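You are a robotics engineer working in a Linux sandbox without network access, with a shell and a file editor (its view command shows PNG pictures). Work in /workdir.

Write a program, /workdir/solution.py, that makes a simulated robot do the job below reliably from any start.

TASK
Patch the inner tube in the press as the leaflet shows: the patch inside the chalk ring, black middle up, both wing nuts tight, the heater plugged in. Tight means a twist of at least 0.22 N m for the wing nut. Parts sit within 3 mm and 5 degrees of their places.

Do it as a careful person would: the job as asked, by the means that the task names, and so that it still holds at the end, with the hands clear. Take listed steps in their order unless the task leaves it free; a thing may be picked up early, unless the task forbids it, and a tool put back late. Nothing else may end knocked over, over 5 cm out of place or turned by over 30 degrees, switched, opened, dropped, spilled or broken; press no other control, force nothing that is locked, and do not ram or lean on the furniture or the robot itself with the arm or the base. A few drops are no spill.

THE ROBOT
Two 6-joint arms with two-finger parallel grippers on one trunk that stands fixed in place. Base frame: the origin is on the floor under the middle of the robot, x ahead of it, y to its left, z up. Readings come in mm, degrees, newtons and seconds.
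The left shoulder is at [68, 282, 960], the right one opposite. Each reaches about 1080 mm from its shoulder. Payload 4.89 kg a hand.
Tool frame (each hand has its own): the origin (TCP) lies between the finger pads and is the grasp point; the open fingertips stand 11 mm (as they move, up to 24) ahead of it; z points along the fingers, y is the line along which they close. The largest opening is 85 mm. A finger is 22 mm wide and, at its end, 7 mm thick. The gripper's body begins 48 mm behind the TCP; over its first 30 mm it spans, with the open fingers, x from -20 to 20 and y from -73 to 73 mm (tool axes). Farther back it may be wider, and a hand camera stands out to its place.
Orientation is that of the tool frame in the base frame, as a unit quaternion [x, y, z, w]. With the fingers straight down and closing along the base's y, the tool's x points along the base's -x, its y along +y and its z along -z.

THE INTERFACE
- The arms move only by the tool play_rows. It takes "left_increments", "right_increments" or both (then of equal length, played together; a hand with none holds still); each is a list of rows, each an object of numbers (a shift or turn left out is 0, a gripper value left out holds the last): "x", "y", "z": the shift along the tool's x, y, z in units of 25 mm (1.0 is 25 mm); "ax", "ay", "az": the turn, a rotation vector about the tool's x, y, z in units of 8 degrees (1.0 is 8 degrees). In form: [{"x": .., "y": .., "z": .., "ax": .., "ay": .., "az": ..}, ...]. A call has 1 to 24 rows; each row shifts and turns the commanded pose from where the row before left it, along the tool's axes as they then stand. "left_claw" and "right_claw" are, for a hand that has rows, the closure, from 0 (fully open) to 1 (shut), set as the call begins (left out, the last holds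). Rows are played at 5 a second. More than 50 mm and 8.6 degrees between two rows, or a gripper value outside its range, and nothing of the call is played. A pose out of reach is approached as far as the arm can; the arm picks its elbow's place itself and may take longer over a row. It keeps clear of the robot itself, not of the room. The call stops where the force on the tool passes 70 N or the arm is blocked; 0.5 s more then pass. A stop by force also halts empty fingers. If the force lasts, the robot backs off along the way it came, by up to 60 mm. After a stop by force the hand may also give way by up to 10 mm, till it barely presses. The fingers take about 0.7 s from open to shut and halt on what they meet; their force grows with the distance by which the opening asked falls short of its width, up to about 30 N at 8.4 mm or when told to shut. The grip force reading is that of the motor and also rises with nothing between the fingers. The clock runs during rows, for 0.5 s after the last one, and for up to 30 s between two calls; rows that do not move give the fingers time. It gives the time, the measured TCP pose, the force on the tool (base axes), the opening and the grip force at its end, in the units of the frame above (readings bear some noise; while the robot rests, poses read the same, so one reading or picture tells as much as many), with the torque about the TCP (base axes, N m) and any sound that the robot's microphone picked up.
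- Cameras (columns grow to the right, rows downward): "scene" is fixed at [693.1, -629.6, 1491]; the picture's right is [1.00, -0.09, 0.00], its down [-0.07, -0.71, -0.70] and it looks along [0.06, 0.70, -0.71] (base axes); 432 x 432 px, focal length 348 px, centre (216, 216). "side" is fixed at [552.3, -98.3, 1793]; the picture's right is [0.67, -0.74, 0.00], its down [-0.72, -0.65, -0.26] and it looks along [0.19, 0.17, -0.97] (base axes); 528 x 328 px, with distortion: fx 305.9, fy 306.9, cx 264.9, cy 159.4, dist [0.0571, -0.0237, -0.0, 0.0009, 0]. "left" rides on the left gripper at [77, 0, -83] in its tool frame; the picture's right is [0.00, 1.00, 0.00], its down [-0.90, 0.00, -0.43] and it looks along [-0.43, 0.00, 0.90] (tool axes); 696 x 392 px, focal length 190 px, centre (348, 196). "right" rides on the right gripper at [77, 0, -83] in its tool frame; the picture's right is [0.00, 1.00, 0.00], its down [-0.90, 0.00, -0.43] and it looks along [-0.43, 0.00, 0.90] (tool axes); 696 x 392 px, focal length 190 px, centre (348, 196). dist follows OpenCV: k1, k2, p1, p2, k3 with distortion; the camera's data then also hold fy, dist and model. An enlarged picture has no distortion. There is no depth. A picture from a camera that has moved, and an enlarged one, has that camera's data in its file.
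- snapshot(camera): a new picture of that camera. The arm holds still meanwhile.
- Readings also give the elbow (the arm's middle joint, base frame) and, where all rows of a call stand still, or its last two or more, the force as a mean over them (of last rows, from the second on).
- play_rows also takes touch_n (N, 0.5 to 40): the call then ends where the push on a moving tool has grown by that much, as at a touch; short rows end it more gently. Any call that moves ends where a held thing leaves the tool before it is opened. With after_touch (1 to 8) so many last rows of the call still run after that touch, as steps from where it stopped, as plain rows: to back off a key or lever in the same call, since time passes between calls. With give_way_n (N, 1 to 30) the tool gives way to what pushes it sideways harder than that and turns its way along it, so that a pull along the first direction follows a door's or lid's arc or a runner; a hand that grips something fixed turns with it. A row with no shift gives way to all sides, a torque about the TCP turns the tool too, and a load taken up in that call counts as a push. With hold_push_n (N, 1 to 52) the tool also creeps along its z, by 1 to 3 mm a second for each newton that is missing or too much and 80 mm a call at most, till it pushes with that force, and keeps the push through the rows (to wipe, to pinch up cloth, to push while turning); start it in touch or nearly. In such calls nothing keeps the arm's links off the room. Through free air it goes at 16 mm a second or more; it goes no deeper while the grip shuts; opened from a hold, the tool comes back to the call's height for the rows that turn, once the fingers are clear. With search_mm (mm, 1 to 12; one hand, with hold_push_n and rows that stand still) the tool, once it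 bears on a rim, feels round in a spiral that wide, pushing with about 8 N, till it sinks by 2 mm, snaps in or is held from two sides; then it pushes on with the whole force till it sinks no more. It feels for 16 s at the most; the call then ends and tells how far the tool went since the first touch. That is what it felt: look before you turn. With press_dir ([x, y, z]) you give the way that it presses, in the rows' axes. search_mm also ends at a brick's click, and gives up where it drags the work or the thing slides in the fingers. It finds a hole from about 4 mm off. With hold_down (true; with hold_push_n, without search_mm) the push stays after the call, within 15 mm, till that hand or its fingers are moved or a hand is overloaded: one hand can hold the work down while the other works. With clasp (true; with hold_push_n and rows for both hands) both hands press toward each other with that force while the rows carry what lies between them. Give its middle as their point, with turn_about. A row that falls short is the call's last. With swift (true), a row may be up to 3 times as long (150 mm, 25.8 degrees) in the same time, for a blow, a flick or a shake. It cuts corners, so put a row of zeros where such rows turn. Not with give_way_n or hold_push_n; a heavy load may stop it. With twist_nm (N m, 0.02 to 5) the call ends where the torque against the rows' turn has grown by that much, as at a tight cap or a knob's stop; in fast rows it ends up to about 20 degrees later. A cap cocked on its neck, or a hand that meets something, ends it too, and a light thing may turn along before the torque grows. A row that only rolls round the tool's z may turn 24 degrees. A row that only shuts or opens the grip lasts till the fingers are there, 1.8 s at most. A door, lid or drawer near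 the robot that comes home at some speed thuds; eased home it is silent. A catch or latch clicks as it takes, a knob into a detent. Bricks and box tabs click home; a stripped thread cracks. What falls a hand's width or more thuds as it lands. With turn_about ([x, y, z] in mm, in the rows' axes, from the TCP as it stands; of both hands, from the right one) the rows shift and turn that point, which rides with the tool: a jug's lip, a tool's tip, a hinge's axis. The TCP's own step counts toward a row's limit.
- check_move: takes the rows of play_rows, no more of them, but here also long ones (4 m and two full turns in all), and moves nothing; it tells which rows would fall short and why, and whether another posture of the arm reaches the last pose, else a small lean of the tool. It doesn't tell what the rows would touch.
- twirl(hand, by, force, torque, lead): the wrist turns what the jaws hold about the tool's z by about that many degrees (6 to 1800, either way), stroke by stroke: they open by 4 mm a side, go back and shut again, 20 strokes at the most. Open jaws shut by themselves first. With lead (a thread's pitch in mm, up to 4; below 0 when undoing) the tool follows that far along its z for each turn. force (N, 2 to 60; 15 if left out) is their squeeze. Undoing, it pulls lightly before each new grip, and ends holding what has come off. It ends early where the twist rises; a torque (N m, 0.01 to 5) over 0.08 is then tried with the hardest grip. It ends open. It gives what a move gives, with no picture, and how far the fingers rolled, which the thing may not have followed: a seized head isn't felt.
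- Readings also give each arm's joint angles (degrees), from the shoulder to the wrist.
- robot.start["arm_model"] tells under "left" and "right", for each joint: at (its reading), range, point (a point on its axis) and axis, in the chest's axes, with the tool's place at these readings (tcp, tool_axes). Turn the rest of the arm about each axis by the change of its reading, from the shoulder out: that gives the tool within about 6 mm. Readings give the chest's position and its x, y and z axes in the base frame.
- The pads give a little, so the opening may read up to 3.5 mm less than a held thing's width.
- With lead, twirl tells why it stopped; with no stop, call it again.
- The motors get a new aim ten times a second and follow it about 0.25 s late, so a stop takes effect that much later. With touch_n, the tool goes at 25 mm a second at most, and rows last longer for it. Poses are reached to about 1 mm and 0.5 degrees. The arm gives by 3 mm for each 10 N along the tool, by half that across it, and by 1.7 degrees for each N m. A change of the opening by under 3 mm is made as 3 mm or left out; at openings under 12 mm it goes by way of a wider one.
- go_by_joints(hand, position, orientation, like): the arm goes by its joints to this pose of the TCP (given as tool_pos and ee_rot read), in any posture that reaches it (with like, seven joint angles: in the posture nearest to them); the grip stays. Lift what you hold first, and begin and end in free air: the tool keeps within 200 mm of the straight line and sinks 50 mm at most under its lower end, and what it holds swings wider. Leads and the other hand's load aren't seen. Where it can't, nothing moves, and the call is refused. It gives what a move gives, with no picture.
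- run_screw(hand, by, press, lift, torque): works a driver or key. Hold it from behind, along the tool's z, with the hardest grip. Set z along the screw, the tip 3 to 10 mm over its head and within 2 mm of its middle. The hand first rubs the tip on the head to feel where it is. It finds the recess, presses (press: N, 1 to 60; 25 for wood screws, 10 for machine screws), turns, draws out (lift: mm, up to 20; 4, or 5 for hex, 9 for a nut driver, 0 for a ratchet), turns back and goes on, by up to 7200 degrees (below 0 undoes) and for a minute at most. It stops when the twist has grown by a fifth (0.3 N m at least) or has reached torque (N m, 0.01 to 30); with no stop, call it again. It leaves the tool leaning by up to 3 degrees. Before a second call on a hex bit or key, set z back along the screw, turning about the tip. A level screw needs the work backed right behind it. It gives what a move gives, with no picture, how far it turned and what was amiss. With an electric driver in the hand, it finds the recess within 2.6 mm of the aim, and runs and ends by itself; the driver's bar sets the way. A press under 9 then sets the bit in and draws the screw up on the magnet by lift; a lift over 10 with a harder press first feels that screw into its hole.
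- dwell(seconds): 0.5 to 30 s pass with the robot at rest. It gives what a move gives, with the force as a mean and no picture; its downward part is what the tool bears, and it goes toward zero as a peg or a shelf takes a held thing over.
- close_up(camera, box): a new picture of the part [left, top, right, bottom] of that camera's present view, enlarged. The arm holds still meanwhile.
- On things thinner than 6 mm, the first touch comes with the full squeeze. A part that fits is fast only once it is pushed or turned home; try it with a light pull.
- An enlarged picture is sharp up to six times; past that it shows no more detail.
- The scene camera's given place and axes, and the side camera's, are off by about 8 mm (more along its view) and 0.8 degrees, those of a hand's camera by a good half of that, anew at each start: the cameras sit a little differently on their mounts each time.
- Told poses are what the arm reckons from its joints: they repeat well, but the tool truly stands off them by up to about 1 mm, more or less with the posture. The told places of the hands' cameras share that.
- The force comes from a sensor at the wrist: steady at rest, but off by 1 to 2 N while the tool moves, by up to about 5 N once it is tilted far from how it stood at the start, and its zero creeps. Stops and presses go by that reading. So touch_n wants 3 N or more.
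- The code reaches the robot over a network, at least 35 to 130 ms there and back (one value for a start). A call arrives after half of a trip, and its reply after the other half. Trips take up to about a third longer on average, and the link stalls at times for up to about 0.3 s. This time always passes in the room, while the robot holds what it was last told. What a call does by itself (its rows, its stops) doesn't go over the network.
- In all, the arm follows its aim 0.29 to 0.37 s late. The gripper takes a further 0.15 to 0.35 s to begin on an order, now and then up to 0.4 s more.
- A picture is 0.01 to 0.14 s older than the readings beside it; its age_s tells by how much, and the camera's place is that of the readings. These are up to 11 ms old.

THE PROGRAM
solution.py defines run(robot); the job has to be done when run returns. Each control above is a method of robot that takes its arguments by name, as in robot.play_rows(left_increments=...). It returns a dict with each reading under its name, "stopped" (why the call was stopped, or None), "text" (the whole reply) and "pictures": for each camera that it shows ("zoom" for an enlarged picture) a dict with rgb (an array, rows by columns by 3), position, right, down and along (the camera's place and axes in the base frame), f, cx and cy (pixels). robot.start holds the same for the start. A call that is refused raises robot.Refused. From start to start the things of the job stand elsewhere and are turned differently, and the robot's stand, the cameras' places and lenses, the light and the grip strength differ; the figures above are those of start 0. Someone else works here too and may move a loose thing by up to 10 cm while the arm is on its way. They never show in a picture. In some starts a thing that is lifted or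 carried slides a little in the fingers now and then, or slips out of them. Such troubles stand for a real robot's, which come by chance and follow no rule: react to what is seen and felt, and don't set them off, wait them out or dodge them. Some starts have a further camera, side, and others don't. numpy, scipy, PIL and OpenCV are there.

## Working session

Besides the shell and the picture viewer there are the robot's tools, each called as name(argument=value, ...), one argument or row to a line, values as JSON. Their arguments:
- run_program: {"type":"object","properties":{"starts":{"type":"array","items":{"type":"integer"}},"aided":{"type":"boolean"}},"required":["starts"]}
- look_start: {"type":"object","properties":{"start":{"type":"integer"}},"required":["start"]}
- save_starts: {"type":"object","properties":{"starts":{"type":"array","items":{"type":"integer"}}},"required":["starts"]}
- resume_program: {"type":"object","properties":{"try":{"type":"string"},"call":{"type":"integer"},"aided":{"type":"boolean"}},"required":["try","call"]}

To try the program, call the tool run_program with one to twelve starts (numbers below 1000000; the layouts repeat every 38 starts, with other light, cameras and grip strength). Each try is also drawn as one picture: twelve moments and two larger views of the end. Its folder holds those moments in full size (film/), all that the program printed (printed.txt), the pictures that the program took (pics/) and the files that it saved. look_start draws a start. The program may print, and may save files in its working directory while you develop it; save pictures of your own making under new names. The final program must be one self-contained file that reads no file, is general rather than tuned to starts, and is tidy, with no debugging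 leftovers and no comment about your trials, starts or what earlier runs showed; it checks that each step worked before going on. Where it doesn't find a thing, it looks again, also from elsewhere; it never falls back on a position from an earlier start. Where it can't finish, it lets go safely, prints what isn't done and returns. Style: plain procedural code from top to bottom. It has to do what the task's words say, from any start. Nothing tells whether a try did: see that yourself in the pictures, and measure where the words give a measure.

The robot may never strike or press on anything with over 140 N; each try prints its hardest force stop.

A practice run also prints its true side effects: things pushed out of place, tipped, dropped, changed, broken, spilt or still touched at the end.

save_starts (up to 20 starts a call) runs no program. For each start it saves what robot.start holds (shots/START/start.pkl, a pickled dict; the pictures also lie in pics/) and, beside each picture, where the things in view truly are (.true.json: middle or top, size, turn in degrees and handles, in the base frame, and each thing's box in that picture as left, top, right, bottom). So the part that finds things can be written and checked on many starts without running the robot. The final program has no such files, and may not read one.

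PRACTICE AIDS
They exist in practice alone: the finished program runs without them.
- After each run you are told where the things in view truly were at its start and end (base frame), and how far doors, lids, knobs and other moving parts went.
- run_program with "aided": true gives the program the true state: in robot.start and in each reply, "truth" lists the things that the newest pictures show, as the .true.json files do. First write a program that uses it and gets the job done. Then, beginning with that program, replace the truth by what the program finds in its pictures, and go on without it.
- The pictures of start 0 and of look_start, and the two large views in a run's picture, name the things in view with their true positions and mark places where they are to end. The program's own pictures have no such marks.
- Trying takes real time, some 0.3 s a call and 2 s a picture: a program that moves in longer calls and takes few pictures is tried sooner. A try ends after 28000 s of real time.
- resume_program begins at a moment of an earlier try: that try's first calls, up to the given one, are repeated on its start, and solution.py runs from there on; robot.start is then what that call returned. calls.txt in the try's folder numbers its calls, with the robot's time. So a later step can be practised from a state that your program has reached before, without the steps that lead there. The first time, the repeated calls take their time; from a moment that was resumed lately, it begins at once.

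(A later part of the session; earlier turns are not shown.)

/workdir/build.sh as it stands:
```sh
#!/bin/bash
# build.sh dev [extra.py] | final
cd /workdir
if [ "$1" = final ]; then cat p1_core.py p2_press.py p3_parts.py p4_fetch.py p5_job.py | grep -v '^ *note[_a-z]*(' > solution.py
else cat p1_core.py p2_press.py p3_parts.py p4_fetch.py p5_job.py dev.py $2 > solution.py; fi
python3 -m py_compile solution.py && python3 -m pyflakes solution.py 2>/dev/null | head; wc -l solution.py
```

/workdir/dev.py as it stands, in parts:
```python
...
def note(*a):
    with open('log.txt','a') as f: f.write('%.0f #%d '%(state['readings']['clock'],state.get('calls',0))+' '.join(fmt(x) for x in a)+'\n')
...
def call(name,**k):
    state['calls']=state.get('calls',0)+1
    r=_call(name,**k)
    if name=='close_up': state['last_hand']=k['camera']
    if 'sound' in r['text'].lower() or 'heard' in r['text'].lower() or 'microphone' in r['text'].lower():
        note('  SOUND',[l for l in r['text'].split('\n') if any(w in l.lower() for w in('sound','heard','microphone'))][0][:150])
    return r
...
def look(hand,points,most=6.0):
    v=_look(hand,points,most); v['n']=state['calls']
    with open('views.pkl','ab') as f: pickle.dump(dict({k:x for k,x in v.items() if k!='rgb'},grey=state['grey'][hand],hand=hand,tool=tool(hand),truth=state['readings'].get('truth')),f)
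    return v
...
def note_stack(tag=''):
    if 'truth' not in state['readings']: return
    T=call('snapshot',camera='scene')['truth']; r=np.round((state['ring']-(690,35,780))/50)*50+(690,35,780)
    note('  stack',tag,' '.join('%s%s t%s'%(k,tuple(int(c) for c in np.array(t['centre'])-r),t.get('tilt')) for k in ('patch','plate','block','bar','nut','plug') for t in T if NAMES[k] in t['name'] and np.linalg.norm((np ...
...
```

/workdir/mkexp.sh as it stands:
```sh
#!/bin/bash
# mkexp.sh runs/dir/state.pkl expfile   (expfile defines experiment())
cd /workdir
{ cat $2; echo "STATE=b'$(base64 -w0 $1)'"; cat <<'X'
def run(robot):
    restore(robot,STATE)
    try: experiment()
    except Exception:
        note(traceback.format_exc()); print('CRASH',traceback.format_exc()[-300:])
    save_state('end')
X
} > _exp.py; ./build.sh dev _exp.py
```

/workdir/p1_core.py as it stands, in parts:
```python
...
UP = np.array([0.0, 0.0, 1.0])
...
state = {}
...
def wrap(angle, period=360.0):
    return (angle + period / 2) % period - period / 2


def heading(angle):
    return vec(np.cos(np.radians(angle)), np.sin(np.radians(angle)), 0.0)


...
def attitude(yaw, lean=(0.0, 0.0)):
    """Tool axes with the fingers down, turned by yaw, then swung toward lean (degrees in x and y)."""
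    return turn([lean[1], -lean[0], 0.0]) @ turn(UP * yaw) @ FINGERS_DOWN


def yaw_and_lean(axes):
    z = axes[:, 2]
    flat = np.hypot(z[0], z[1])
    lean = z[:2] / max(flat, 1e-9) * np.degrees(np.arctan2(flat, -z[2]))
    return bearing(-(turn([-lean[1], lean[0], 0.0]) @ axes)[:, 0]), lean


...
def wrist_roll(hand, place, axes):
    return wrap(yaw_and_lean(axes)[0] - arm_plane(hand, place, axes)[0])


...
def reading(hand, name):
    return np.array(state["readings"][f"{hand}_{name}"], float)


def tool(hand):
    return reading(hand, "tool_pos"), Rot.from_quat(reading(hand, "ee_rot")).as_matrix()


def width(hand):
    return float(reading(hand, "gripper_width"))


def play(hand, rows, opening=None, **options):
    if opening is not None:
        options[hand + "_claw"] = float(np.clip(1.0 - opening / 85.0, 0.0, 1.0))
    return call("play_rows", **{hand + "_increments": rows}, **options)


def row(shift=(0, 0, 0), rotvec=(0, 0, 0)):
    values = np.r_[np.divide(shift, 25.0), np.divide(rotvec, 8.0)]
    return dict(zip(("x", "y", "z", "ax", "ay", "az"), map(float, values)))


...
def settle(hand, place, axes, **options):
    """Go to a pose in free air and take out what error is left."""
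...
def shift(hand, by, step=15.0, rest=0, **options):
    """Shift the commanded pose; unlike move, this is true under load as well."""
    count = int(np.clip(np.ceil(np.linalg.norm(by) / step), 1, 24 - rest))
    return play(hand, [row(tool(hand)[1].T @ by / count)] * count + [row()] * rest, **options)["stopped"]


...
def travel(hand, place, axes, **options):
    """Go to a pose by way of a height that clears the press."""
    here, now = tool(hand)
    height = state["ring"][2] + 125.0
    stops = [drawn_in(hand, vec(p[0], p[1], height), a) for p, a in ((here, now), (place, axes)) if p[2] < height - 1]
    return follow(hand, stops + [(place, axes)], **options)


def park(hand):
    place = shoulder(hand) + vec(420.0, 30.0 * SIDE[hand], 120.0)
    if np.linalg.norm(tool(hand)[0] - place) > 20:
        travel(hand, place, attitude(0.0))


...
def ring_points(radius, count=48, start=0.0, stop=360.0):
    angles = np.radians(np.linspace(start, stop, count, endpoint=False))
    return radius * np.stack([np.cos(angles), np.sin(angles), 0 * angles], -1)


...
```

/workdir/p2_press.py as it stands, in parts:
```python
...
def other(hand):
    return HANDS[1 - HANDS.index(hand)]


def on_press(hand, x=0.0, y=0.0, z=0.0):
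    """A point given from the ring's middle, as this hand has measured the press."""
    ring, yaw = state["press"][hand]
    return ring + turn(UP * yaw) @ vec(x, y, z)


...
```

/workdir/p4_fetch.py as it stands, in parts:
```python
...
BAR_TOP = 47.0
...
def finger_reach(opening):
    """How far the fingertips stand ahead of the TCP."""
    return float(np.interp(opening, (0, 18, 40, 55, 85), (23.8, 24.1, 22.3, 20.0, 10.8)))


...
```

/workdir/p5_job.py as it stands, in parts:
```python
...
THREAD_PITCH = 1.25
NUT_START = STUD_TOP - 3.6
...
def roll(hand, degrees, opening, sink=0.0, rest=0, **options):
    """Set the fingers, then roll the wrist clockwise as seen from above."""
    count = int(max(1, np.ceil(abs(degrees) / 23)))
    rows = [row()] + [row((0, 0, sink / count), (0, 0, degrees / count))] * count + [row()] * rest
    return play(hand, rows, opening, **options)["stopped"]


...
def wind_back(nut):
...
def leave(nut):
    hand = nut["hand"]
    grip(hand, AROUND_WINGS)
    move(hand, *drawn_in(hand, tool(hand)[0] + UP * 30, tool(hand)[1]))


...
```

```bash
cd /workdir && for r in 025_start9 025_start10 025_start30 023_start0 023_start28 024_start28; do echo == $r; grep -A12 -B4 "truth nut" runs/$r/log.txt | grep "tighten\|lowered nut" | cut -c1-210; grep " stroke " runs/$r/log.txt | tail -4| cut -c1-100; done
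```

```text
== 025_start9
317 #242 lowered nut [-0.10 0.11 -0.45] -2.60 [0.60 -0.50 1.40]
432 #297 lowered nut [0.27 -0.21 -0.48] -1.63 [0.70 -0.30 0.60]
555 #356 tighten -1 20.00 0.00 16.80 [1.00 0.40 0.70] (14 17 15 15 14 25 36)
573 #368 tighten 1 20.00 -0.02 16.80 [2.00 0.00 0.60] (14 14 16 16 17 30 35)
593 #383 tighten -1 18.00 -0.03 16.80 [2.60 0.10 -0.20] (21 15 16 15 12 35)
514 #329 stroke -1 1981.96 16.80 [-1.90 0.40 0.10] [0.03 0.27 0.04]
524 #335 stroke -1 2162.16 16.80 [0.90 -0.20 0.00] [0.02 0.15 0.03]
529 #337 stroke -1 2195.73 16.80 [0.60 0.30 -0.20] [-0.03 0.07 -0.16]
537 #343 stroke 1 2168.91 16.80 [0.20 0.40 0.90] [-0.08 0.01 -0.12]
== 025_start10
250 #172 lowered nut [0.56 -0.45 -1.03] -3.72 [-2.30 1.40 -0.10]
388 #246 lowered nut [-0.15 0.08 -0.64] -2.24 [0.30 -0.30 1.50]
548 #330 tighten -1 46.00 0.00 17.20 [1.30 -3.7 -0.10] (1 1 1 5 13 15 12 18 17 21 19 26 26 32 44)
580 #349 tighten 1 32.00 -0.01 16.80 [0.80 -0.30 -0.50] (-1 1 2 9 18 24 25 26 28 24 28 32 34)
602 #360 tighten -1 14.00 -0.01 16.80 [1.00 0.60 0.00] (0 1 3 1 34)
474 #286 stroke -1 1982.49 16.80 [-0.60 0.00 -0.10] [-0.05 -0.10 0.04]
482 #290 stroke -1 2162.91 16.80 [5.3 -0.50 0.20] [-0.02 -0.22 0.03]
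491 #296 stroke -1 2226.08 16.80 [0.80 -0.30 1.00] [0.02 0.11 -0.09]
511 #307 stroke 1 2122.02 16.80 [1.40 0.10 -0.30] [-0.08 -0.03 -0.08]
== 025_start30
212 #141 lowered nut [-0.03 0.07 -0.48] -2.54 [-1.10 0.50 1.00]
326 #201 lowered nut [0.35 0.26 -0.54] -2.53 [0.80 0.10 1.70]
493 #295 tighten -1 120.00 -0.05 16.70 [-1.00 -0.80 -1.10] (22 18 17 16 16 22 23 23 0 2 7 9 9 6 14 15 8 4 0 3 10 18 13 7 14 14 10 16 25 27 26 27 24 26 24 30 60)
510 #306 tighten 1 18.00 -0.01 16.70 [0.70 0.00 0.70] (16 17 15 14 14 37)
531 #322 tighten -1 22.00 -0.02 16.70 [-0.10 -1.10 0.70] (11 15 12 13 11 15 46)
408 #236 stroke -1 1982.14 16.70 [-0.20 -0.50 0.10] [0.02 -0.07 0.04]
414 #238 stroke -1 2162.46 16.70 [-0.40 -0.20 0.80] [0.02 -0.04 0.03]
423 #244 stroke -1 2218.36 16.70 [-0.10 -0.50 0.50] [0.06 -0.03 -0.07]
434 #250 stroke 1 2090.00 16.70 [-0.10 -0.30 0.60] [0.08 0.00 -0.07]
== 023_start0
232 #154 lowered nut -1.14 [0.60 -1.60 -1.00]
354 #214 lowered nut -2.48 [0.60 -0.70 0.60]
488 #284 tighten 1 30 0.37 0.00 16.80 [-0.90 -0.80 1.20] None
508 #297 tighten -1 40 0.35 -0.02 16.80 [-0.50 -1.50 1.20] None
522 #306 tighten 1 20 0.48 -0.01 17.30 [-2.40 -1.40 -0.30] None
440 #251 stroke 1 1980.93 16.80 [-2.40 -1.80 0.80] [0.13 0.19 0.04]
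449 #256 stroke 1 2161.00 16.80 [-3.5 -2.60 0.20] [0.01 0.20 0.03]
459 #262 stroke 1 2197.52 16.80 [-0.70 -1.30 0.50] [0.06 0.08 -0.17]
471 #272 stroke -1 2164.08 16.80 [0.50 -1.10 0.00] [0.01 0.15 -0.14]
== 023_start28
228 #178 lowered nut 1.28 [-0.30 0.00 1.40]
341 #232 lowered nut -2.60 [0.90 -0.10 0.00]
468 #296 tighten 1 45 0.36 0.00 16.80 [0.30 0.30 0.30] None
499 #319 tighten -1 90 0.47 0.05 17.30 [3.3 -2.20 0.20] None
510 #325 tighten 1 5 0.50 0.02 16.80 [-0.60 0.90 0.90] None
422 #267 stroke 1 1980.86 16.80 [-0.40 0.00 -0.10] [0.02 -0.06 0.06]
428 #269 stroke 1 2161.09 16.80 [0.10 -0.20 2.70] [-0.01 0.01 0.05]
434 #271 stroke 1 2223.65 16.80 [0.20 0.00 0.50] [0.03 0.02 -0.05]
444 #277 stroke -1 2254.26 16.80 [0.10 -0.30 0.60] [0.02 -0.01 -0.11]
== 024_start28
```

```bash
cd /workdir && cat > e2.py <<'E'
OFFSET=0.0
def prep():
    first,second=state['nuts']
    for n,t in ((first,1981.3),(second,1977.8)): n.update(turned=t,height=NUT_START-1.25*t/360,wings=state['press']['right'][1]-t)
    second['wings']=yaw_and_lean(tool('right')[1])[0]
    state['done']=state['done'][:4]
    return first,second
def tips(nut,degrees,fine):
    hand=nut['hand']
    nut['wings']+=90; wind_back(nut); nut['wings']-=90
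    play(hand,[row()]*4,0.0)
    slack=reading(hand,'wrist_torque')[2]; before=wrist_roll(hand,*tool(hand)); twist=0; tr=[]
    if not fine: roll(hand,degrees,0.0,THREAD_PITCH*degrees/360,twist_nm=0.15)
    while fine and twist<0.32 and before-wrist_roll(hand,*tool(hand))<degrees-1:
        play(hand,[row(rotvec=(0,0,3.0))]+[row()]*2)
        twist=reading(hand,'wrist_torque')[2]-slack; tr.append(round(twist*100))
    turned=before-wrist_roll(hand,*tool(hand))
    nut['wings']-=turned; nut['turned']+=turned; nut['height']=max(nut['height']-1.25*turned/360,BAR_TOP)
    note('tips',nut['end'],nut['turned'],width(hand),slack,reading(hand,'wrist_force'),tr)
    leave(nut)
    return twist>=0.32
def experiment():
    first,second=prep(); note_stack('begin')
    second['turned']-=OFFSET
    for nut in (second,first): tips(nut,min(2100-nut['turned'],180),False)
    tight=0
    for visit in range(16):
        nut,mate=((first,second),(second,first))[visit%2]
        tight=tight+1 if tips(nut,max(mate['turned']+20-nut['turned'],20),True) else 0
        note_stack()
        if tight==3: break
E
./mkexp.sh runs/025_start0/state_end.pkl e2.py
```

```text
1277 solution.py
```

resume_program(
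  try="025_start0",
  call=268,
  aided=true,
)

```text
start 0: the program ran to its end; ended at 807 s after 254 calls; force stops 0; side effects: none; picture: runs/027_start0/film.png
truly, at the start (base frame, mm): rubber patch middle [625.0, 129.0, 761.0], turned -68.0 degrees; round mould plate middle [695.0, 226.0, 744.0], turned -110.0 degrees; heater block middle [655.0, 346.0, 762.0], turned -139.0 degrees; clamp bar middle [672.0, -249.0, 745.0], turned 61.0 degrees; wing nut middle [634.0, -76.0, 750.0], turned -149.0 degrees; wing nut middle [637.0, 67.0, 750.0], turned 177.0 degrees; heater plug middle [939.0, -129.0, 749.0], turned 91.0 degrees; patch rest middle [625.0, 129.0, 750.0], turned -68.0 degrees; blue lead middle [679.0, 511.0, 743.0]; blue plug middle [776.0, 488.0, 746.0], turned -90.0 degrees; blue plug middle [776.0, 534.0, 746.0], turned -90.0 degrees; orange lead middle [679.0, 609.0, 743.0]; orange plug middle [776.0, 586.0, 746.0], turned -90.0 degrees
truly, at the end (base frame, mm): round mould plate middle [790.0, -15.0, 787.0], turned -150.0 degrees; heater block middle [789.0, -15.0, 813.0], turned -90.0 degrees; clamp bar middle [791.0, -14.0, 822.0], turned 90.0 degrees; wing nut middle [736.0, -15.0, 837.0], turned 158.0 degrees; wing nut middle [844.0, -15.0, 837.0], turned 156.0 degrees; heater plug middle [939.0, -129.0, 749.0], turned 91.0 degrees; patch rest middle [625.0, 129.0, 750.0], turned -68.0 degrees; punctured inner tube middle [1003.0, -15.0, 760.0]; heater lead middle [1007.0, -145.0, 744.0]; blue lead middle [679.0, 511.0, 743.0]; leaflet middle [1144.0, -15.0, 1033.0], turned -90.0 degrees; orange lead middle [679.0, 609.0, 743.0]; blue plug middle [776.0, 488.0, 746.0], turned -90.0 degrees
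```

```bash
cd /workdir && cut -c1-220 runs/027_start0/log.txt
```

```text
446 #424   stack begin plate(0,0,7) t0 block(-1,0,33) t0 bar(1,1,42) t0 nut(-54,0,58) t0 nut(54,0,58) t0
453 #427 tips -1 2100.08 38.70 -0.01 [2.70 -3.9 2.40] ()
466 #433 tips 1 2099.76 39.20 0.00 [0.10 -1.60 2.30] ()
489 #446 tips 1 2120.46 39.20 0.03 [-0.90 -3.4 0.30] (1 2 2 3 2 4 3)
492 #449   stack  plate(0,0,7) t0 block(-1,0,33) t0 bar(1,1,42) t0 nut(-54,0,57) t0 nut(54,0,57) t0
520 #470 tips -1 2141.96 38.70 0.01 [0.90 -0.80 0.00] (4 4 5 4 3 4 6 3 3 3 2 4 4 4)
523 #473   stack  plate(0,0,7) t0 block(-1,0,33) t0 bar(1,1,42) t0 nut(-54,0,57) t0 nut(54,0,57) t0
548 #490 tips 1 2162.44 39.20 0.01 [-2.60 -4.0 0.70] (6 6 4 5 4 4 5 4 5 5 5 4 3 3)
551 #493   stack  plate(0,0,7) t0 block(-1,0,33) t0 bar(1,1,42) t0 nut(-54,0,57) t0 nut(54,0,57) t0
577 #511 tips -1 2184.14 38.70 0.01 [0.20 -0.70 -0.40] (4 4 6 4 3 5 4 4 4 5 4 4 4 5)
579 #514   stack  plate(0,0,7) t0 block(-1,0,33) t0 bar(1,1,42) t0 nut(-54,0,57) t0 nut(54,0,57) t0
602 #530 tips 1 2197.66 39.20 0.02 [-0.80 -0.80 1.20] (3 4 3 3 2 4 2 3 4 5 3 38)
605 #533   stack  plate(0,0,7) t0 block(-1,0,33) t0 bar(1,1,42) t0 nut(-54,0,57) t0 nut(54,0,57) t0
627 #547 tips -1 2216.93 16.80 0.06 [1.50 0.30 -0.10] (-5 -11 -18 -24 -23 -16 8 6 3 6 6)
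630 #550   stack  plate(0,0,7) t0 block(-1,0,33) t0 bar(1,1,42) t0 nut(-54,0,57) t0 nut(54,0,57) t0
637 #554 tips 1 2200.18 39.20 -0.10 [-0.10 0.00 0.40] (40)
639 #557   stack  plate(0,0,7) t0 block(-1,0,33) t0 bar(1,1,42) t0 nut(-54,0,57) t0 nut(54,0,57) t0
656 #568 tips -1 2237.93 16.80 0.10 [1.70 -3.6 0.90] (5 5 11 5 4 5 0)
658 #571   stack  plate(0,0,7) t0 block(-1,0,33) t0 bar(1,1,42) t0 nut(-54,0,57) t0 nut(54,0,57) t0
697 #597 tips 1 2257.09 16.80 0.04 [2.50 -0.80 2.50] (29 16 20 6 4 0 -19 -11 -15 -25 -29 -7 10 12 11 8 7 10 12)
699 #600   stack  plate(0,0,7) t0 block(-1,0,33) t0 bar(1,1,42) t0 nut(-54,0,57) t0 nut(54,0,57) t0
728 #617 tips -1 2276.25 16.80 -0.02 [1.00 -3.7 1.70] (14 14 15 14 15 14 15 14 18 18 18 22 22)
731 #620   stack  plate(0,0,7) t0 block(-1,0,33) t0 bar(1,1,42) t0 nut(-54,0,57) t0 nut(54,0,57) t0
754 #636 tips 1 2296.04 16.80 0.02 [0.20 -0.80 1.10] (18 17 15 8 11 9 8 11 12 14 13 13 13)
757 #639   stack  plate(0,0,7) t0 block(-1,0,33) t0 bar(1,1,42) t0 nut(-54,0,57) t0 nut(54,0,57) t0
776 #653 tips -1 2296.68 16.80 0.06 [0.20 -3.4 1.30] (15 21 22 25 24 28 33)
779 #656   stack  plate(0,0,7) t0 block(-1,0,33) t0 bar(1,1,42) t0 nut(-54,0,57) t0 nut(54,0,57) t0
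789 #662 tips 1 2304.64 16.80 0.01 [-0.40 -1.10 1.40] (29 29 34)
792 #665   stack  plate(0,0,7) t0 block(-1,0,33) t0 bar(1,1,42) t0 nut(-54,0,57) t0 nut(54,0,57) t0
804 #674 tips -1 2302.67 17.30 0.15 [-0.60 -3.3 0.10] (19 33)
807 #677   stack  plate(0,0,7) t0 block(-1,0,33) t0 bar(1,1,42) t0 nut(-54,0,57) t0 nut(54,0,57) t0
```

```bash
cd /workdir && cat > e3.py <<'E'
OFFSET=0.0
def prep():
    first,second=state['nuts']
    for n,t in ((first,1981.3),(second,1977.8)): n.update(turned=t,height=NUT_START-1.25*t/360,wings=state['press']['right'][1]-t)
    second['wings']=yaw_and_lean(tool('right')[1])[0]
    state['done']=state['done'][:4]
    return first,second
def true_yaw(nut):
    T=[t for t in call('snapshot',camera='scene')['truth'] if 'wing nut' in t['name']]
    return min(T,key=lambda t:abs(t['centre'][0]-on_press('right',54*nut['end'])[0]))['yaw']
def drive(nut,degrees,fine):
    hand=nut['hand']; lead=26*fine
    nut['wings']-=lead; wind_back(nut); nut['wings']+=lead
    play(hand,[row()]*4,0.0)
    slack=reading(hand,'wrist_torque')[2]; before=wrist_roll(hand,*tool(hand)); twist=0; tr=[]; y0=true_yaw(nut)
    off=wrap(y0-yaw_and_lean(tool(hand)[1])[0],180)
    if not fine: roll(hand,degrees,0.0,THREAD_PITCH*degrees/360,twist_nm=0.15)
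    while fine and twist<0.32 and before-wrist_roll(hand,*tool(hand))<degrees-1:
        play(hand,[row(rotvec=(0,0,4.0))]+[row()]*3)
        twist=reading(hand,'wrist_torque')[2]-slack; tr.append('%d:%d'%(wrap(y0-true_yaw(nut)),round(twist*100)))
    turned=before-wrist_roll(hand,*tool(hand))
    nut['wings']-=turned; nut['turned']+=turned; nut['height']=max(nut['height']-1.25*turned/360,BAR_TOP)
    note('drive',nut['end'],nut['turned'],turned,'off',off,width(hand),slack,reading(hand,'wrist_force'),tr)
    leave(nut)
    return twist>=0.32
def peek():
    eye=on_press('left',-150,0,22); axes=attitude(180.0,(35.0,0.0))
    travel('left',eye-axes@state['camera']['left']['place'],axes,opening=0.0,rest=2)
    look('left',on_press('left')+ring_points(70,8)); call('snapshot',camera='left'); park('left')
def experiment():
    first,second=prep(); leave(second); park('right'); peek(); note_stack('begin')
    second['turned']-=OFFSET
    for nut in (second,first): drive(nut,min(2100-nut['turned'],180),False)
    tight=0
    for visit in range(12):
        nut,mate=((first,second),(second,first))[visit%2]
        tight=tight+1 if drive(nut,max(mate['turned']+20-nut['turned'],20),True) else 0
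        note_stack()
        if tight==3: break
E
./mkexp.sh runs/025_start0/state_end.pkl e3.py
```

```text
1285 solution.py
```

resume_program(
  try="025_start0",
  call=268,
  aided=true,
)

```text
start 0: the program ran to its end; ended at 660 s after 190 calls; force stops 1, the hardest at 145 N; side effects: none; picture: runs/028_start0/film.png
truly, at the start (base frame, mm): rubber patch middle [625.0, 129.0, 761.0], turned -68.0 degrees; round mould plate middle [695.0, 226.0, 744.0], turned -110.0 degrees; heater block middle [655.0, 346.0, 762.0], turned -139.0 degrees; clamp bar middle [672.0, -249.0, 745.0], turned 61.0 degrees; wing nut middle [634.0, -76.0, 750.0], turned -149.0 degrees; wing nut middle [637.0, 67.0, 750.0], turned 177.0 degrees; heater plug middle [939.0, -129.0, 749.0], turned 91.0 degrees; patch rest middle [625.0, 129.0, 750.0], turned -68.0 degrees; blue lead middle [679.0, 511.0, 743.0]; blue plug middle [776.0, 488.0, 746.0], turned -90.0 degrees; blue plug middle [776.0, 534.0, 746.0], turned -90.0 degrees; orange lead middle [679.0, 609.0, 743.0]; orange plug middle [776.0, 586.0, 746.0], turned -90.0 degrees
truly, at the end (base frame, mm): round mould plate middle [790.0, -15.0, 787.0], turned -150.0 degrees; heater block middle [789.0, -15.0, 813.0], turned -90.0 degrees; clamp bar middle [791.0, -14.0, 822.0], turned 90.0 degrees; wing nut middle [736.0, -15.0, 837.0], turned 149.0 degrees; wing nut middle [844.0, -15.0, 837.0], turned 137.0 degrees; heater plug middle [939.0, -129.0, 749.0], turned 91.0 degrees; punctured inner tube middle [1003.0, -15.0, 760.0]; heater lead middle [1007.0, -145.0, 744.0]; patch rest middle [625.0, 129.0, 750.0], turned -68.0 degrees; leaflet middle [1144.0, -15.0, 1033.0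], turned -90.0 degrees; blue lead middle [679.0, 511.0, 743.0]; orange lead middle [679.0, 609.0, 743.0]; blue plug middle [776.0, 488.0, 746.0], turned -90.0 degrees
```

```bash
cd /workdir && cut -c1-220 runs/028_start0/log.txt
```

```text
460 #428 stopped stopped in row 9 (left hand): the force on the tool passed its limit at 145 N (the reading [625.8 -13.9 766.6] [-4.6 -2.10 2.80]
469 #433   stack begin plate(0,0,7) t0 block(-1,0,33) t0 bar(1,1,42) t0 nut(-54,0,58) t0 nut(54,0,58) t0
481 #438 drive -1 2100.01 122.21 off 11.77 16.80 0.01 [0.00 -3.7 0.90] ()
494 #445 drive 1 2099.77 118.47 off 1.83 16.80 0.01 [-0.20 -1.40 2.80] ()
511 #461 drive 1 2119.36 19.59 off 28.03 16.80 0.01 [1.00 -1.20 -0.60] (4:6 8:4 12:3 15:3 19:6)
513 #464   stack  plate(0,0,7) t0 block(-1,0,33) t0 bar(1,1,42) t0 nut(-54,0,57) t0 nut(54,0,57) t0
539 #492 drive -1 2140.04 40.03 off 29.73 16.80 0.06 [0.50 -3.8 1.50] (4:-1 8:-3 12:-2 16:-1 20:-1 25:-1 28:-1 32:-2 36:-1 40:-1)
542 #495   stack  plate(0,0,7) t0 block(-1,0,33) t0 bar(1,1,42) t0 nut(-54,0,57) t0 nut(54,0,57) t0
574 #524 drive 1 2159.29 39.93 off 30.51 16.80 0.05 [0.50 -0.50 0.40] (4:0 8:-1 12:-1 16:0 20:0 24:-1 28:-3 32:-1 36:0 40:1)
576 #527   stack  plate(0,0,7) t0 block(-1,0,33) t0 bar(1,1,42) t0 nut(-54,0,57) t0 nut(54,0,57) t0
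599 #551 drive -1 2180.20 40.16 off 29.45 16.80 0.04 [0.30 -3.6 1.30] (5:2 9:4 13:3 17:3 21:2 25:1 29:1 33:1 37:3 41:2)
601 #554   stack  plate(0,0,7) t0 block(-1,0,33) t0 bar(1,1,42) t0 nut(-54,0,57) t0 nut(54,0,57) t0
626 #580 drive 1 2202.30 43.01 off 24.65 17.30 0.03 [-2.40 -2.20 0.50] (4:3 8:2 12:2 16:3 20:3 24:3 28:2 32:3 33:9 33:24 36:42)
628 #583   stack  plate(0,0,7) t0 block(-1,0,33) t0 bar(1,1,42) t0 nut(-54,0,57) t0 nut(54,0,57) t0
645 #599 drive -1 2195.92 15.72 off 32.54 17.60 0.33 [-2.00 -3.6 1.90] (4:7 8:14 11:20 15:36)
648 #602   stack  plate(0,0,7) t0 block(-1,0,33) t0 bar(1,1,42) t0 nut(-54,0,57) t0 nut(54,0,57) t0
657 #610 drive 1 2209.50 7.20 off 31.24 17.30 0.24 [-0.20 -0.70 1.50] (3:30 6:41)
660 #613   stack  plate(0,0,7) t0 block(-1,0,33) t0 bar(1,1,42) t0 nut(-54,0,57) t0 nut(54,0,57) t0
```

```bash
cd /workdir
cat > e4.py <<'E'
def prep():
    first,second=state['nuts']
    for n,t in ((first,1981.3),(second,1977.8)): n.update(turned=t,height=NUT_START-1.25*t/360,wings=state['press']['right'][1]-t)
    second['wings']=yaw_and_lean(tool('right')[1])[0]
    state['done']=state['done'][:4]
    return first,second
def feel(hand,point,yaw,opening):
    axes=attitude(yaw)
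    at=point+UP*finger_reach(opening)
    travel(hand,at+UP*12,axes,opening=opening); settle(hand,at+UP*4,axes)
    shift(hand,UP*-8,step=1.0,touch_n=4.0); play(hand,[row()]*3)
    z0=tool(hand)[0][2]-at[2]; f0=reading(hand,'wrist_force')[2]
    shift(hand,UP*-1.5,step=1.0,rest=3)
    z1=tool(hand)[0][2]-at[2]; f1=reading(hand,'wrist_force')[2]
    shift(hand,UP*-1.5,step=1.0,rest=3)
    note('feel',point,yaw,z0,f0,z1,f1,tool(hand)[0][2]-at[2],reading(hand,'wrist_force')[2])
    shift(hand,UP*20)
def experiment():
    first,second=prep(); leave(second)
    for hand in ('right','left'):
      park(other(hand))
      for k in range(2):
        for nut in (first,second):
            w=wrap(nut['wings'],180)
            for s in (-1,1): feel(hand,on_press(hand,nut['end']*54,0,68.2)+heading(w)*16*s,w,0.0)
E
./mkexp.sh runs/025_start0/state_end.pkl e4.py
```

```text
1271 solution.py
```

resume_program(
  try="025_start0",
  call=268,
)

```text
start 0: the program ran to its end; ended at 662 s after 145 calls; force stops 0; side effects: none; picture: runs/029_start0/film.png
truly, at the start (base frame, mm): rubber patch middle [625.0, 129.0, 761.0], turned -68.0 degrees; round mould plate middle [695.0, 226.0, 744.0], turned -110.0 degrees; heater block middle [655.0, 346.0, 762.0], turned -139.0 degrees; clamp bar middle [672.0, -249.0, 745.0], turned 61.0 degrees; wing nut middle [634.0, -76.0, 750.0], turned -149.0 degrees; wing nut middle [637.0, 67.0, 750.0], turned 177.0 degrees; heater plug middle [939.0, -129.0, 749.0], turned 91.0 degrees; patch rest middle [625.0, 129.0, 750.0], turned -68.0 degrees; blue lead middle [679.0, 511.0, 743.0]; blue plug middle [776.0, 488.0, 746.0], turned -90.0 degrees; blue plug middle [776.0, 534.0, 746.0], turned -90.0 degrees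; orange lead middle [679.0, 609.0, 743.0]; orange plug middle [776.0, 586.0, 746.0], turned -90.0 degrees
truly, at the end (base frame, mm): round mould plate middle [790.0, -15.0, 787.0], turned -150.0 degrees; heater block middle [789.0, -15.0, 813.0], turned -90.0 degrees; clamp bar middle [791.0, -14.0, 822.0], turned 90.0 degrees; wing nut middle [736.0, -15.0, 838.0], turned 12.0 degrees; wing nut middle [844.0, -15.0, 838.0], turned 1.0 degrees; heater plug middle [939.0, -129.0, 749.0], turned 91.0 degrees; patch rest middle [625.0, 129.0, 750.0], turned -68.0 degrees; punctured inner tube middle [1003.0, -15.0, 760.0]; heater lead middle [1007.0, -145.0, 744.0]; leaflet middle [1144.0, -15.0, 1033.0], turned -90.0 degrees
```

```bash
cd /workdir && grep -v "stopped touch" runs/029_start0/log.txt | cut -c1-220
```

```text
462 #434 feel [829.0 -14.8 848.7] -1.54 -0.56 1.30 -0.76 4.10 -0.86 5.80
476 #444 feel [861.0 -15.7 848.7] -1.54 -0.56 0.40 -0.76 3.30 -0.86 4.70
487 #451 feel [721.0 -14.9 848.7] 0.34 -0.56 1.10 -0.86 4.10 -1.06 6.20
500 #461 feel [753.0 -14.7 848.7] 0.34 -0.46 1.30 -0.66 3.30 -0.96 7.20
514 #471 feel [829.0 -14.8 848.7] -1.54 -0.56 1.00 -0.76 2.90 -0.96 6.20
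528 #481 feel [861.0 -15.7 848.7] -1.54 -0.76 0.20 -0.96 2.90 -1.06 5.00
542 #491 feel [721.0 -14.9 848.7] 0.34 -0.86 1.20 -1.36 3.20 -1.56 5.60
553 #498 feel [753.0 -14.7 848.7] 0.34 -0.56 1.00 -0.66 2.90 -0.96 7.00
572 #509 feel [829.9 -14.1 848.5] -1.54 -0.12 1.00 -0.02 3.30 -0.12 5.10
586 #519 feel [861.9 -15.0 848.5] -1.54 -0.02 0.70 -0.22 3.40 -0.42 5.80
598 #527 feel [721.9 -14.2 848.5] 0.34 -0.22 1.30 -0.42 4.20 -0.62 6.20
610 #535 feel [753.9 -14.0 848.5] 0.34 -0.42 0.80 -0.72 3.90 -0.82 6.00
624 #545 feel [829.9 -14.1 848.5] -1.54 -0.12 0.60 -0.42 3.70 -0.52 5.60
636 #552 feel [861.9 -15.0 848.5] -1.54 -0.12 2.30 -0.32 3.80 -0.32 5.60
651 #560 feel [721.9 -14.2 848.5] 0.34 -0.12 1.20 -0.52 3.90 -0.62 6.10
661 #567 feel [753.9 -14.0 848.5] 0.34 0.08 1.30 -0.22 4.40 -0.32 6.30
```

```bash
cd /workdir && for r in 0 3 9 10 17 20 28 30; do echo == $r; grep "lowered\|truth\|placed\|held" runs/025_start$r/log.txt | grep -v plug | grep "block\|bar" | cut -c1-130 | head -24; done
```

```text
== 0
132 #80 held block 0.64 54.10 [0.87 0.21 -0.76] [-0.43 -0.47 -0.10]
136 #85   truth block [-1.92 -1.69 -0.02] yaw -91.00 tilt 1
139 #86 lowered block [-0.07 -0.53 26.2] -5.93 [0.20 -0.10 -3.5]
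140 #88 held block 0.70 54.10 [-0.03 -0.23 0.21] [-0.29 -0.06 0.04]
143 #92   truth block [-2.22 -0.69 -0.02] yaw -90.00 tilt 1
145 #93 lowered block [0.08 0.07 36.8] -5.71 [-0.20 -0.10 -3.4]
146 #95 held block 0.65 54.10 [-0.09 0.07 0.02] [-0.25 -0.25 -0.02]
148 #98   truth block [-0.92 -0.99 -0.02] yaw -90.00 tilt 1
151 #99 lowered block [-0.02 -0.14 28.3] -5.64 [-0.80 -0.70 -3.5]
152 #101 held block 0.69 54.10 [-0.00 -0.06 0.15] [0.16 0.27 0.01]
156 #106   truth block [-1.62 -0.69 0.98] yaw -90.00 tilt 1
161 #107 lowered block [0.49 -0.58 0.12] -5.53 [0.10 1.10 -1.50]
164 #110 placed block 0.70 [-1.28 -0.33 -0.00]
164 #111   truth block [-2.92 -0.69 -0.32] yaw -90.00 tilt 0
190 #125 held bar 0.89 38.10 [0.39 0.00 -0.28] [-0.03 0.27 -0.17]
194 #130   truth bar [-1.00 -0.97 -0.16] yaw 90.00 tilt 0
198 #131 lowered bar [0.45 0.49 -0.48] -1.81 [0.70 -0.90 -1.50]
201 #134 placed bar 0.80 [0.45 0.95 -0.00]
201 #135   truth bar [-0.00 1.03 -0.46] yaw 90.00 tilt 0
== 3
== 9
229 #181 held block 0.80 54.00 [0.11 -0.46 -0.76] [0.10 -0.07 -0.08]
232 #186   truth block [0.15 0.76 -0.09] yaw 90.00 tilt 0
238 #187 lowered block [-0.09 0.02 -0.45] -7.09 [0.70 -0.10 -2.00]
241 #190 placed block 0.72 [-0.50 0.53 -0.00]
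241 #191   truth block [-0.85 0.76 -0.39] yaw 90.00 tilt 0
280 #213 held bar 0.93 38.00 [-0.04 -0.35 -0.11] [0.47 0.35 0.12]
284 #218   truth bar [-0.85 -0.24 -0.09] yaw 90.00 tilt 1
287 #219 lowered bar [0.06 -0.16 -0.41] -2.68 [1.00 -0.20 -1.90]
290 #222 placed bar 0.82 [-0.05 0.51 -0.00]
290 #223   truth bar [0.15 -0.24 -0.39] yaw 90.00 tilt 0
== 10
172 #119 held block 0.77 54.10 [0.11 -0.09 -0.42] [0.08 -0.04 0.09]
175 #124   truth block [0.07 0.26 -0.21] yaw 90.00 tilt 0
180 #125 lowered block [0.88 -0.44 -0.43] -6.22 [-1.10 0.40 -2.10]
183 #128 placed block 0.76 [0.42 -0.13 -0.00]
183 #129   truth block [1.07 0.26 -0.51] yaw 90.00 tilt 0
209 #142 held bar 0.92 38.10 [0.60 0.23 -0.30] [0.24 0.25 0.16]
212 #147   truth bar [1.06 0.01 0.35] yaw 90.00 tilt 0
216 #148 lowered bar [-0.80 0.13 -0.39] -2.84 [0.10 0.10 -1.80]
219 #151 placed bar 0.80 [-0.90 -0.38 -0.00]
219 #152   truth bar [-0.94 0.01 0.05] yaw 90.00 tilt 0
== 17
204 #160 held block 0.74 53.90 [0.37 0.63 -0.67] [0.23 -0.28 0.12]
207 #165   truth block [0.64 -0.48 -0.33] yaw -90.00 tilt 0
212 #166 lowered block [-0.20 0.16 -0.37] -6.48 [0.10 0.30 -2.30]
215 #169 placed block 0.79 [-0.14 -0.11 -0.00]
215 #170   truth block [-0.36 -0.48 -0.63] yaw -90.00 tilt 0
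== 20
207 #158 held block 0.77 54.00 [0.09 0.22 -0.66] [-0.22 0.15 -0.12]
208 #160   truth block [-1.40 0.56 -0.28] yaw -90.00 tilt 0
211 #161 lowered block [0.30 0.65 25.4] -7.20 [-0.60 -0.30 -2.40]
212 #163 held block 0.78 54.00 [0.25 -0.37 -0.22] [0.01 -0.06 0.05]
216 #168   truth block [-0.70 1.56 0.72] yaw -90.00 tilt 1
218 #169 lowered block [-0.18 0.48 36.3] -7.41 [-0.60 0.10 -2.70]
219 #171 held block 0.78 54.00 [-0.14 0.08 0.26] [-0.05 -0.21 -0.02]
222 #175   truth block [-1.40 0.26 -0.28] yaw -90.00 tilt 0
224 #176 lowered block [-0.42 -0.42 29.6] -7.11 [0.00 -0.30 -2.80]
226 #178 held block 0.81 54.00 [-0.00 0.03 -0.16] [-0.03 0.05 0.02]
230 #183   truth block [-1.10 0.56 0.72] yaw -91.00 tilt 0
232 #184 lowered block [0.30 0.33 35.5] -7.28 [0.20 0.70 -2.60]
233 #186 held block 0.77 54.00 [-0.03 0.18 0.29] [-0.38 0.41 -0.14]
235 #189   truth block [-1.40 -0.14 -0.28] yaw -90.00 tilt 1
240 #190 lowered block [0.57 0.69 -0.28] -7.04 [-0.50 1.20 -1.20]
243 #193 placed block 0.71 [0.29 -0.80 -0.00]
243 #194   truth block [-1.40 -0.44 -0.58] yaw -90.00 tilt 0
278 #215 held bar 0.89 37.90 [0.08 -0.07 -3.0] [0.11 0.27 -0.16]
282 #220   truth bar [-0.40 1.56 -1.28] yaw -90.00 tilt 1
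286 #221 lowered bar [-1.14 0.09 -0.32] -4.06 [0.30 1.10 -1.40]
289 #224 placed bar 0.77 [-1.19 0.31 -0.00]
289 #225   truth bar [-2.40 0.56 -0.58] yaw -90.00 tilt 0
== 28
== 30
134 #88 held block 0.76 54.00 [0.28 0.31 -1.36] [-0.10 -0.30 0.09]
138 #93   truth block [0.21 -1.55 0.57] yaw 90.00 tilt 1
143 #94 lowered block [-0.09 -0.67 -1.06] -7.68 [0.40 0.00 -0.70]
146 #97 placed block 0.81 [-0.11 -1.34 -0.00]
146 #98   truth block [0.21 -1.55 -0.73] yaw 90.00 tilt 0
173 #112 held bar 0.92 38.00 [-0.25 0.32 -0.48] [0.28 0.46 0.08]
177 #117   truth bar [0.91 -0.17 1.64] yaw 90.00 tilt 0
180 #118 lowered bar [0.12 -0.20 -0.58] -3.43 [-0.10 0.30 -1.60]
183 #121 placed bar 0.80 [0.08 -0.04 -0.00]
183 #122   truth bar [0.91 -0.17 0.34] yaw 90.00 tilt 0
```

```bash
cd /workdir && for r in 0 3 9 10 17 20 28 30; do echo == $r; grep "lowered\|truth\|placed\|held\|gripped\|hover" runs/025_start$r/log.txt | grep "patch\|plate" | cut -d' ' -f2- | cut -c1-100 | head -24; done
```

```text
== 0
#31 hover patch 1.00 [625.4 128.8 760.5] [-0.31 -0.19 -0.00] 6.92
#36 gripped patch 39.20 [4.6] [0.20 -0.15 0.04] [0.70 -0.50 0.60]
#39 held patch 1.00 39.20 [0.72 0.38 -1.86] [0.01 -0.63 -0.01]
#44   truth patch [-1.00 0.03 1.04] yaw -105.00 tilt 1
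#45 lowered patch [-0.11 0.43 -1.36] -1.69 [0.50 -0.40 0.00]
#48 placed patch 1.00 [-0.64 0.17 -0.00]
#49   truth patch [-1.00 0.03 -0.96] yaw -104.00 tilt 0
#53 hover plate 0.96 [695.4 225.4 740.5] [-0.64 -0.39 -0.00] 7.74
#59 gripped plate 53.60 [23.1] [-0.35 -0.07 1.09] [0.60 -0.60 0.90]
#62 held plate 0.50 53.60 [2.01 0.35 -2.24] [-0.08 -1.10 0.06]
#64   truth plate [-2.00 0.03 1.54] yaw -149.00 tilt 1
#65 lowered plate [0.75 0.05 -2.68] -4.60 [0.30 -0.30 1.30]
#68 placed plate 0.99 [-0.77 0.10 -0.00]
#69   truth plate [-1.00 0.03 -0.46] yaw -150.00 tilt 0
== 3
#31 hover patch 1.00 [722.5 2.30 760.5] [-0.53 0.01 -0.00] 5.52
#34 gripped patch 39.10 [6.2] [-0.04 -0.20 -0.24] [0.30 0.00 0.80]
#37 held patch 1.00 39.10 [0.85 -0.63 -1.44] [-0.60 -0.51 0.09]
#42   truth patch [-0.60 0.95 -0.04] yaw -131.00 tilt 1
#43 lowered patch [-0.04 -0.03 -0.55] -1.06 [0.10 0.30 1.70]
#46 placed patch 1.00 [-0.87 0.37 -0.00]
#47   truth patch [-0.60 0.95 -1.04] yaw -130.00 tilt 0
#91 hover plate 0.22 [893.8 -232.7 740.5] [-1.03 1.51 -0.00] -0.41
#151 hover plate 0.23 [895.5 -232.8 740.5] [-2.01 0.46 0.00] -0.11
#213 hover plate 0.12 [914.2 -322.4 740.5] [-1.35 -1.22 -0.00] 2.47
#267 hover plate 0.06 [916.1 -320.6 740.5] [-1.10 0.67 0.00] -0.08
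#321 hover plate 0.13 [905.4 -279.6 740.5] [1.37 5.5 0.00] -0.03
#379 hover plate 0.24 [800.3 -235.8 740.5] [0.74 -1.79 0.00] -0.03
#439 hover plate 0.26 [897.0 -233.7 740.5] [-2.04 -0.20 -0.00] 0.35
== 9
#31 hover patch 1.00 [612.6 38.8 760.4] [-0.26 -0.14 -0.00] 6.68
#37 gripped patch 40.00 [9.5] [0.44 0.20 0.31] [0.50 0.20 0.80]
#40 held patch 1.00 40.00 [1.05 -0.34 -1.72] [-0.16 -0.40 0.02]
#45   truth patch [0.15 0.76 1.11] yaw -142.00 tilt 0
#46 lowered patch [-0.25 0.47 -1.72] -1.97 [0.20 0.10 1.00]
#49 placed patch 1.00 [-1.31 0.90 -0.00]
#50   truth patch [-0.85 0.76 -0.89] yaw -141.00 tilt 0
#52 hover patch 1.00 [738.3 -63.7 780.4] [-0.22 0.16 -0.00] 7.61
#58 gripped patch 40.00 [10.9] [-0.31 -0.30 0.11] [0.70 -0.10 0.30]
#60 held patch 1.00 40.00 [0.86 -0.21 -1.19] [-0.02 -0.49 0.01]
#65   truth patch [-0.85 -0.24 2.11] yaw -141.00 tilt 1
#66 lowered patch [0.52 -0.51 -1.30] -1.19 [0.10 -0.10 1.10]
#69 placed patch 1.00 [-0.75 -0.35 -0.00]
#70   truth patch [0.15 -0.24 -0.89] yaw -141.00 tilt 0
#74 hover plate 0.92 [636.9 -77.8 740.4] [-0.62 0.23 -0.00] 7.09
#80 gripped plate 53.60 [28.0] [0.42 -0.45 0.55] [0.40 0.20 0.60]
#83 held plate 0.49 53.60 [0.41 -0.11 -1.80] [-0.25 14.4 -0.10]
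#86   truth plate [-1.85 -0.24 1.61] yaw -15.00 tilt 14
#87 lowered plate [-0.11 0.04 1.97] -0.90 [0.00 -0.60 0.40]
#90 placed plate 0.95 [-2.42 -0.12 0.00]
#91   truth plate [-0.85 -0.24 -0.39] yaw -12.00 tilt 0
#93 hover plate 0.98 [737.7 -64.8 783.4] [0.30 0.05 -0.00] 3.87
#99 gripped plate 53.60 [28.3] [0.28 -0.08 0.45] [0.30 -0.60 0.40]
#101 held plate 0.56 53.60 [1.51 0.07 -1.98] [-0.28 13.6 0.09]
== 10
#31 hover patch 1.00 [674.5 51.4 759.9] [-0.50 0.11 -0.00] 5.51
#36 gripped patch 39.60 [8.9] [0.15 -0.36 -0.05] [0.00 0.00 0.50]
#39 held patch 1.00 39.60 [0.64 0.20 -1.37] [-0.23 -0.31 0.03]
#41   truth patch [0.06 0.01 1.55] yaw -122.00 tilt 0
#42 lowered patch [-0.13 -0.06 -0.77] -1.27 [-0.20 -0.40 0.90]
#45 placed patch 1.00 [-0.63 -0.37 -0.00]
#46   truth patch [0.06 0.01 -0.45] yaw -122.00 tilt 0
#51 hover plate 1.00 [695.2 260.3 740.5] [-0.74 0.15 -0.00] 7.42
#57 gripped plate 54.10 [32.1] [0.08 -0.60 -0.37] [0.40 0.60 0.10]
#60 held plate 0.62 54.10 [1.36 0.03 -2.39] [0.11 3.8 0.10]
#65   truth plate [-0.93 -0.74 1.49] yaw 19.00 tilt 4
#66 lowered plate [0.06 0.21 -2.56] -2.66 [-0.40 0.20 0.10]
#69 placed plate 0.99 [-1.34 0.27 -0.00]
#70   truth plate [-0.93 0.26 -0.51] yaw 19.00 tilt 0
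#72 hover plate 1.00 [838.5 35.0 783.5] [-0.06 0.01 -0.00] 3.32
#75 gripped plate 54.10 [32.0] [-0.43 -0.72 -0.17] [-1.00 0.20 0.10]
#77 held plate 0.57 54.10 [1.24 0.10 -2.77] [0.07 4.3 -0.14]
#82   truth plate [-0.93 0.26 2.49] yaw 19.00 tilt 4
#83 lowered plate [0.04 -0.29 -2.57] -3.12 [-0.50 0.30 -0.80]
#86 placed plate 0.98 [-1.54 -0.21 -0.00]
#87   truth plate [0.07 0.26 -0.51] yaw 19.00 tilt 0
#89 hover plate 0.98 [838.7 34.4 783.5] [0.28 -0.14 -0.00] 3.05
#95 gripped plate 54.10 [32.0] [0.13 -0.29 0.93] [-0.80 0.40 -0.40]
#97 held plate 0.52 54.10 [1.47 0.10 -1.58] [0.13 0.07 0.02]
== 17
#31 hover patch 1.00 [666.3 31.2 760.6] [-0.28 0.34 -0.00] 6.88
#37 gripped patch 39.50 [5.3] [-0.56 -0.47 0.50] [0.40 0.40 -0.30]
#40 held patch 1.00 39.50 [1.32 0.16 -1.63] [-0.30 -0.23 0.04]
#42   truth patch [-1.04 0.05 0.90] yaw -120.00 tilt 0
#43 lowered patch [0.17 -0.42 -1.74] -2.07 [0.10 0.00 0.60]
#46 placed patch 1.00 [-0.84 -0.24 -0.00]
#47   truth patch [-1.04 0.05 -1.10] yaw -120.00 tilt 0
#52 hover plate 0.98 [695.0 260.5 740.6] [-0.19 0.04 -0.00] 11.43
#58 gripped plate 53.50 [32.6] [0.05 -0.89 1.12] [0.10 0.00 0.30]
#61 held plate 0.53 53.50 [-0.05 0.55 -1.78] [0.06 14.8 -0.04]
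#66   truth plate [-1.36 -0.48 0.37] yaw 25.00 tilt 15
#67 lowered plate [0.72 0.36 1.98] -1.42 [-0.30 0.20 -0.70]
#70 placed plate 0.92 [-2.27 -0.58 -0.00]
#71   truth plate [-0.36 -0.48 -0.63] yaw 27.00 tilt 0
#73 hover plate 0.99 [838.5 -15.1 783.6] [0.39 0.01 -0.00] 4.16
#79 gripped plate 53.20 [32.0] [-0.68 0.09 0.42] [0.30 -0.30 0.40]
#81 held plate 0.58 53.20 [1.41 0.28 -2.30] [-0.11 3.6 0.07]
#86   truth plate [-1.36 0.52 0.37] yaw 27.00 tilt 4
#87 lowered plate [0.05 0.21 -1.81] -3.32 [-0.30 0.20 0.00]
#90 placed plate 1.00 [-1.96 0.14 -0.00]
#91   truth plate [-0.36 0.52 -0.63] yaw 26.00 tilt 0
#93 hover plate 0.97 [838.7 -14.5 783.6] [0.30 -0.08 -0.00] 4.00
#99 gripped plate 53.50 [31.5] [0.40 -0.04 0.02] [0.00 0.20 0.50]
#101 held plate 0.50 53.50 [0.27 0.00 -1.26] [-0.14 14.3 0.08]
== 20
#31 hover patch 1.00 [587.8 114.7 760.6] [-0.34 -0.16 -0.00] 6.39
#37 gripped patch 39.60 [8.1] [-0.49 0.23 0.12] [-0.30 -0.30 2.90]
#40 held patch 1.00 39.60 [0.91 0.04 -1.73] [0.15 -0.53 -0.01]
#45   truth patch [-1.40 0.56 1.92] yaw -95.00 tilt 1
#46 lowered patch [-0.36 -0.43 -1.64] -1.76 [-0.30 0.50 1.10]
#49 placed patch 1.00 [-1.29 -0.13 -0.00]
#50   truth patch [-2.40 0.56 -1.08] yaw -96.00 tilt 0
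#54 hover plate 1.00 [684.3 70.8 740.6] [-0.72 0.14 -0.00] 8.03
#60 gripped plate 53.60 [28.3] [1.55 0.40 -0.74] [-0.30 -0.10 1.20]
#63 held plate 0.52 53.60 [1.62 0.05 -1.94] [0.31 -0.30 -0.06]
#65   truth plate [-2.40 0.56 1.42] yaw 7.00 tilt 0
#66 lowered plate [-0.21 0.41 -1.94] -2.58 [-0.20 0.60 1.40]
#69 placed plate 1.00 [-1.88 0.33 -0.00]
#70   truth plate [-2.40 0.56 -0.58] yaw 7.00 tilt 0
#72 hover plate 1.00 [739.5 -65.5 783.6] [-0.03 -0.23 -0.00] 4.53
#78 gripped plate 53.60 [27.6] [-0.10 0.37 0.36] [-0.50 0.70 1.10]
#80 held plate 0.52 53.60 [1.60 0.49 -1.90] [0.27 -0.07 -0.07]
#83   truth plate [-2.40 0.56 1.42] yaw 7.00 tilt 1
#84 lowered plate [-0.03 1.21 -1.71] -3.70 [0.00 0.80 0.90]
#87 placed plate 1.00 [-1.58 0.90 -0.00]
#88   truth plate [-2.40 1.56 -0.58] yaw 7.00 tilt 0
#90 hover plate 1.00 [739.9 -64.5 783.6] [0.05 0.12 -0.00] 1.75
#96 gripped plate 53.60 [28.4] [0.02 0.15 -0.14] [-0.10 0.00 1.00]
#98 held plate 0.51 53.60 [1.72 0.28 -2.14] [0.38 -0.64 -0.07]
== 28
#31 hover patch 1.00 [537.0 110.0 760.3] [-0.22 -0.05 -0.00] 6.59
#37 gripped patch 39.70 [5.3] [0.31 0.18 -0.39] [-0.50 -0.10 0.10]
#40 held patch 1.00 39.70 [1.13 0.44 -1.47] [0.27 -0.52 -0.03]
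#45   truth patch [-1.03 -1.22 2.21] yaw -126.00 tilt 1
#46 lowered patch [-0.36 0.42 -0.97] -1.00 [-1.00 -0.20 0.30]
#49 placed patch 1.00 [-1.24 0.40 -0.00]
#50   truth patch [-1.03 -0.22 -0.79] yaw -126.00 tilt 0
#52 hover patch 1.00 [688.7 35.6 780.3] [-0.10 -0.01 -0.00] 7.73
#58 gripped patch 37.10 [0.60] [-0.39 -0.60 2.01] [-1.00 -0.20 2.60]
== 30
#31 hover patch 1.00 [739.3 55.7 759.7] [-0.49 -0.27 -0.00] 5.96
#37 gripped patch 40.10 [6.4] [0.43 -0.45 -0.26] [-0.10 -0.30 0.20]
#40 held patch 1.00 40.10 [1.01 0.22 -1.43] [-0.72 0.05 0.08]
#44   truth patch [-0.09 -1.17 1.84] yaw -86.00 tilt 0
#45 lowered patch [0.23 -0.08 -1.12] -1.17 [-0.20 0.00 1.60]
#48 placed patch 1.00 [-0.91 -0.31 -0.00]
#49   truth patch [-0.09 -1.17 -0.16] yaw -86.00 tilt 0
#53 hover plate 0.97 [699.0 93.8 739.7] [-0.14 0.32 -0.00] 9.49
#59 gripped plate 54.00 [23.1] [1.75 -0.21 0.49] [0.10 -0.40 0.40]
#62 held plate 0.61 54.00 [1.81 0.35 -1.55] [0.26 0.11 -0.05]
#67   truth plate [-0.09 -0.17 1.34] yaw 160.00 tilt 1
#68 lowered plate [0.54 0.10 -1.95] -3.54 [0.40 -0.70 1.30]
#71 placed plate 1.00 [-0.95 -0.18 -0.00]
#72   truth plate [-0.09 -0.17 0.34] yaw 159.00 tilt 0
```

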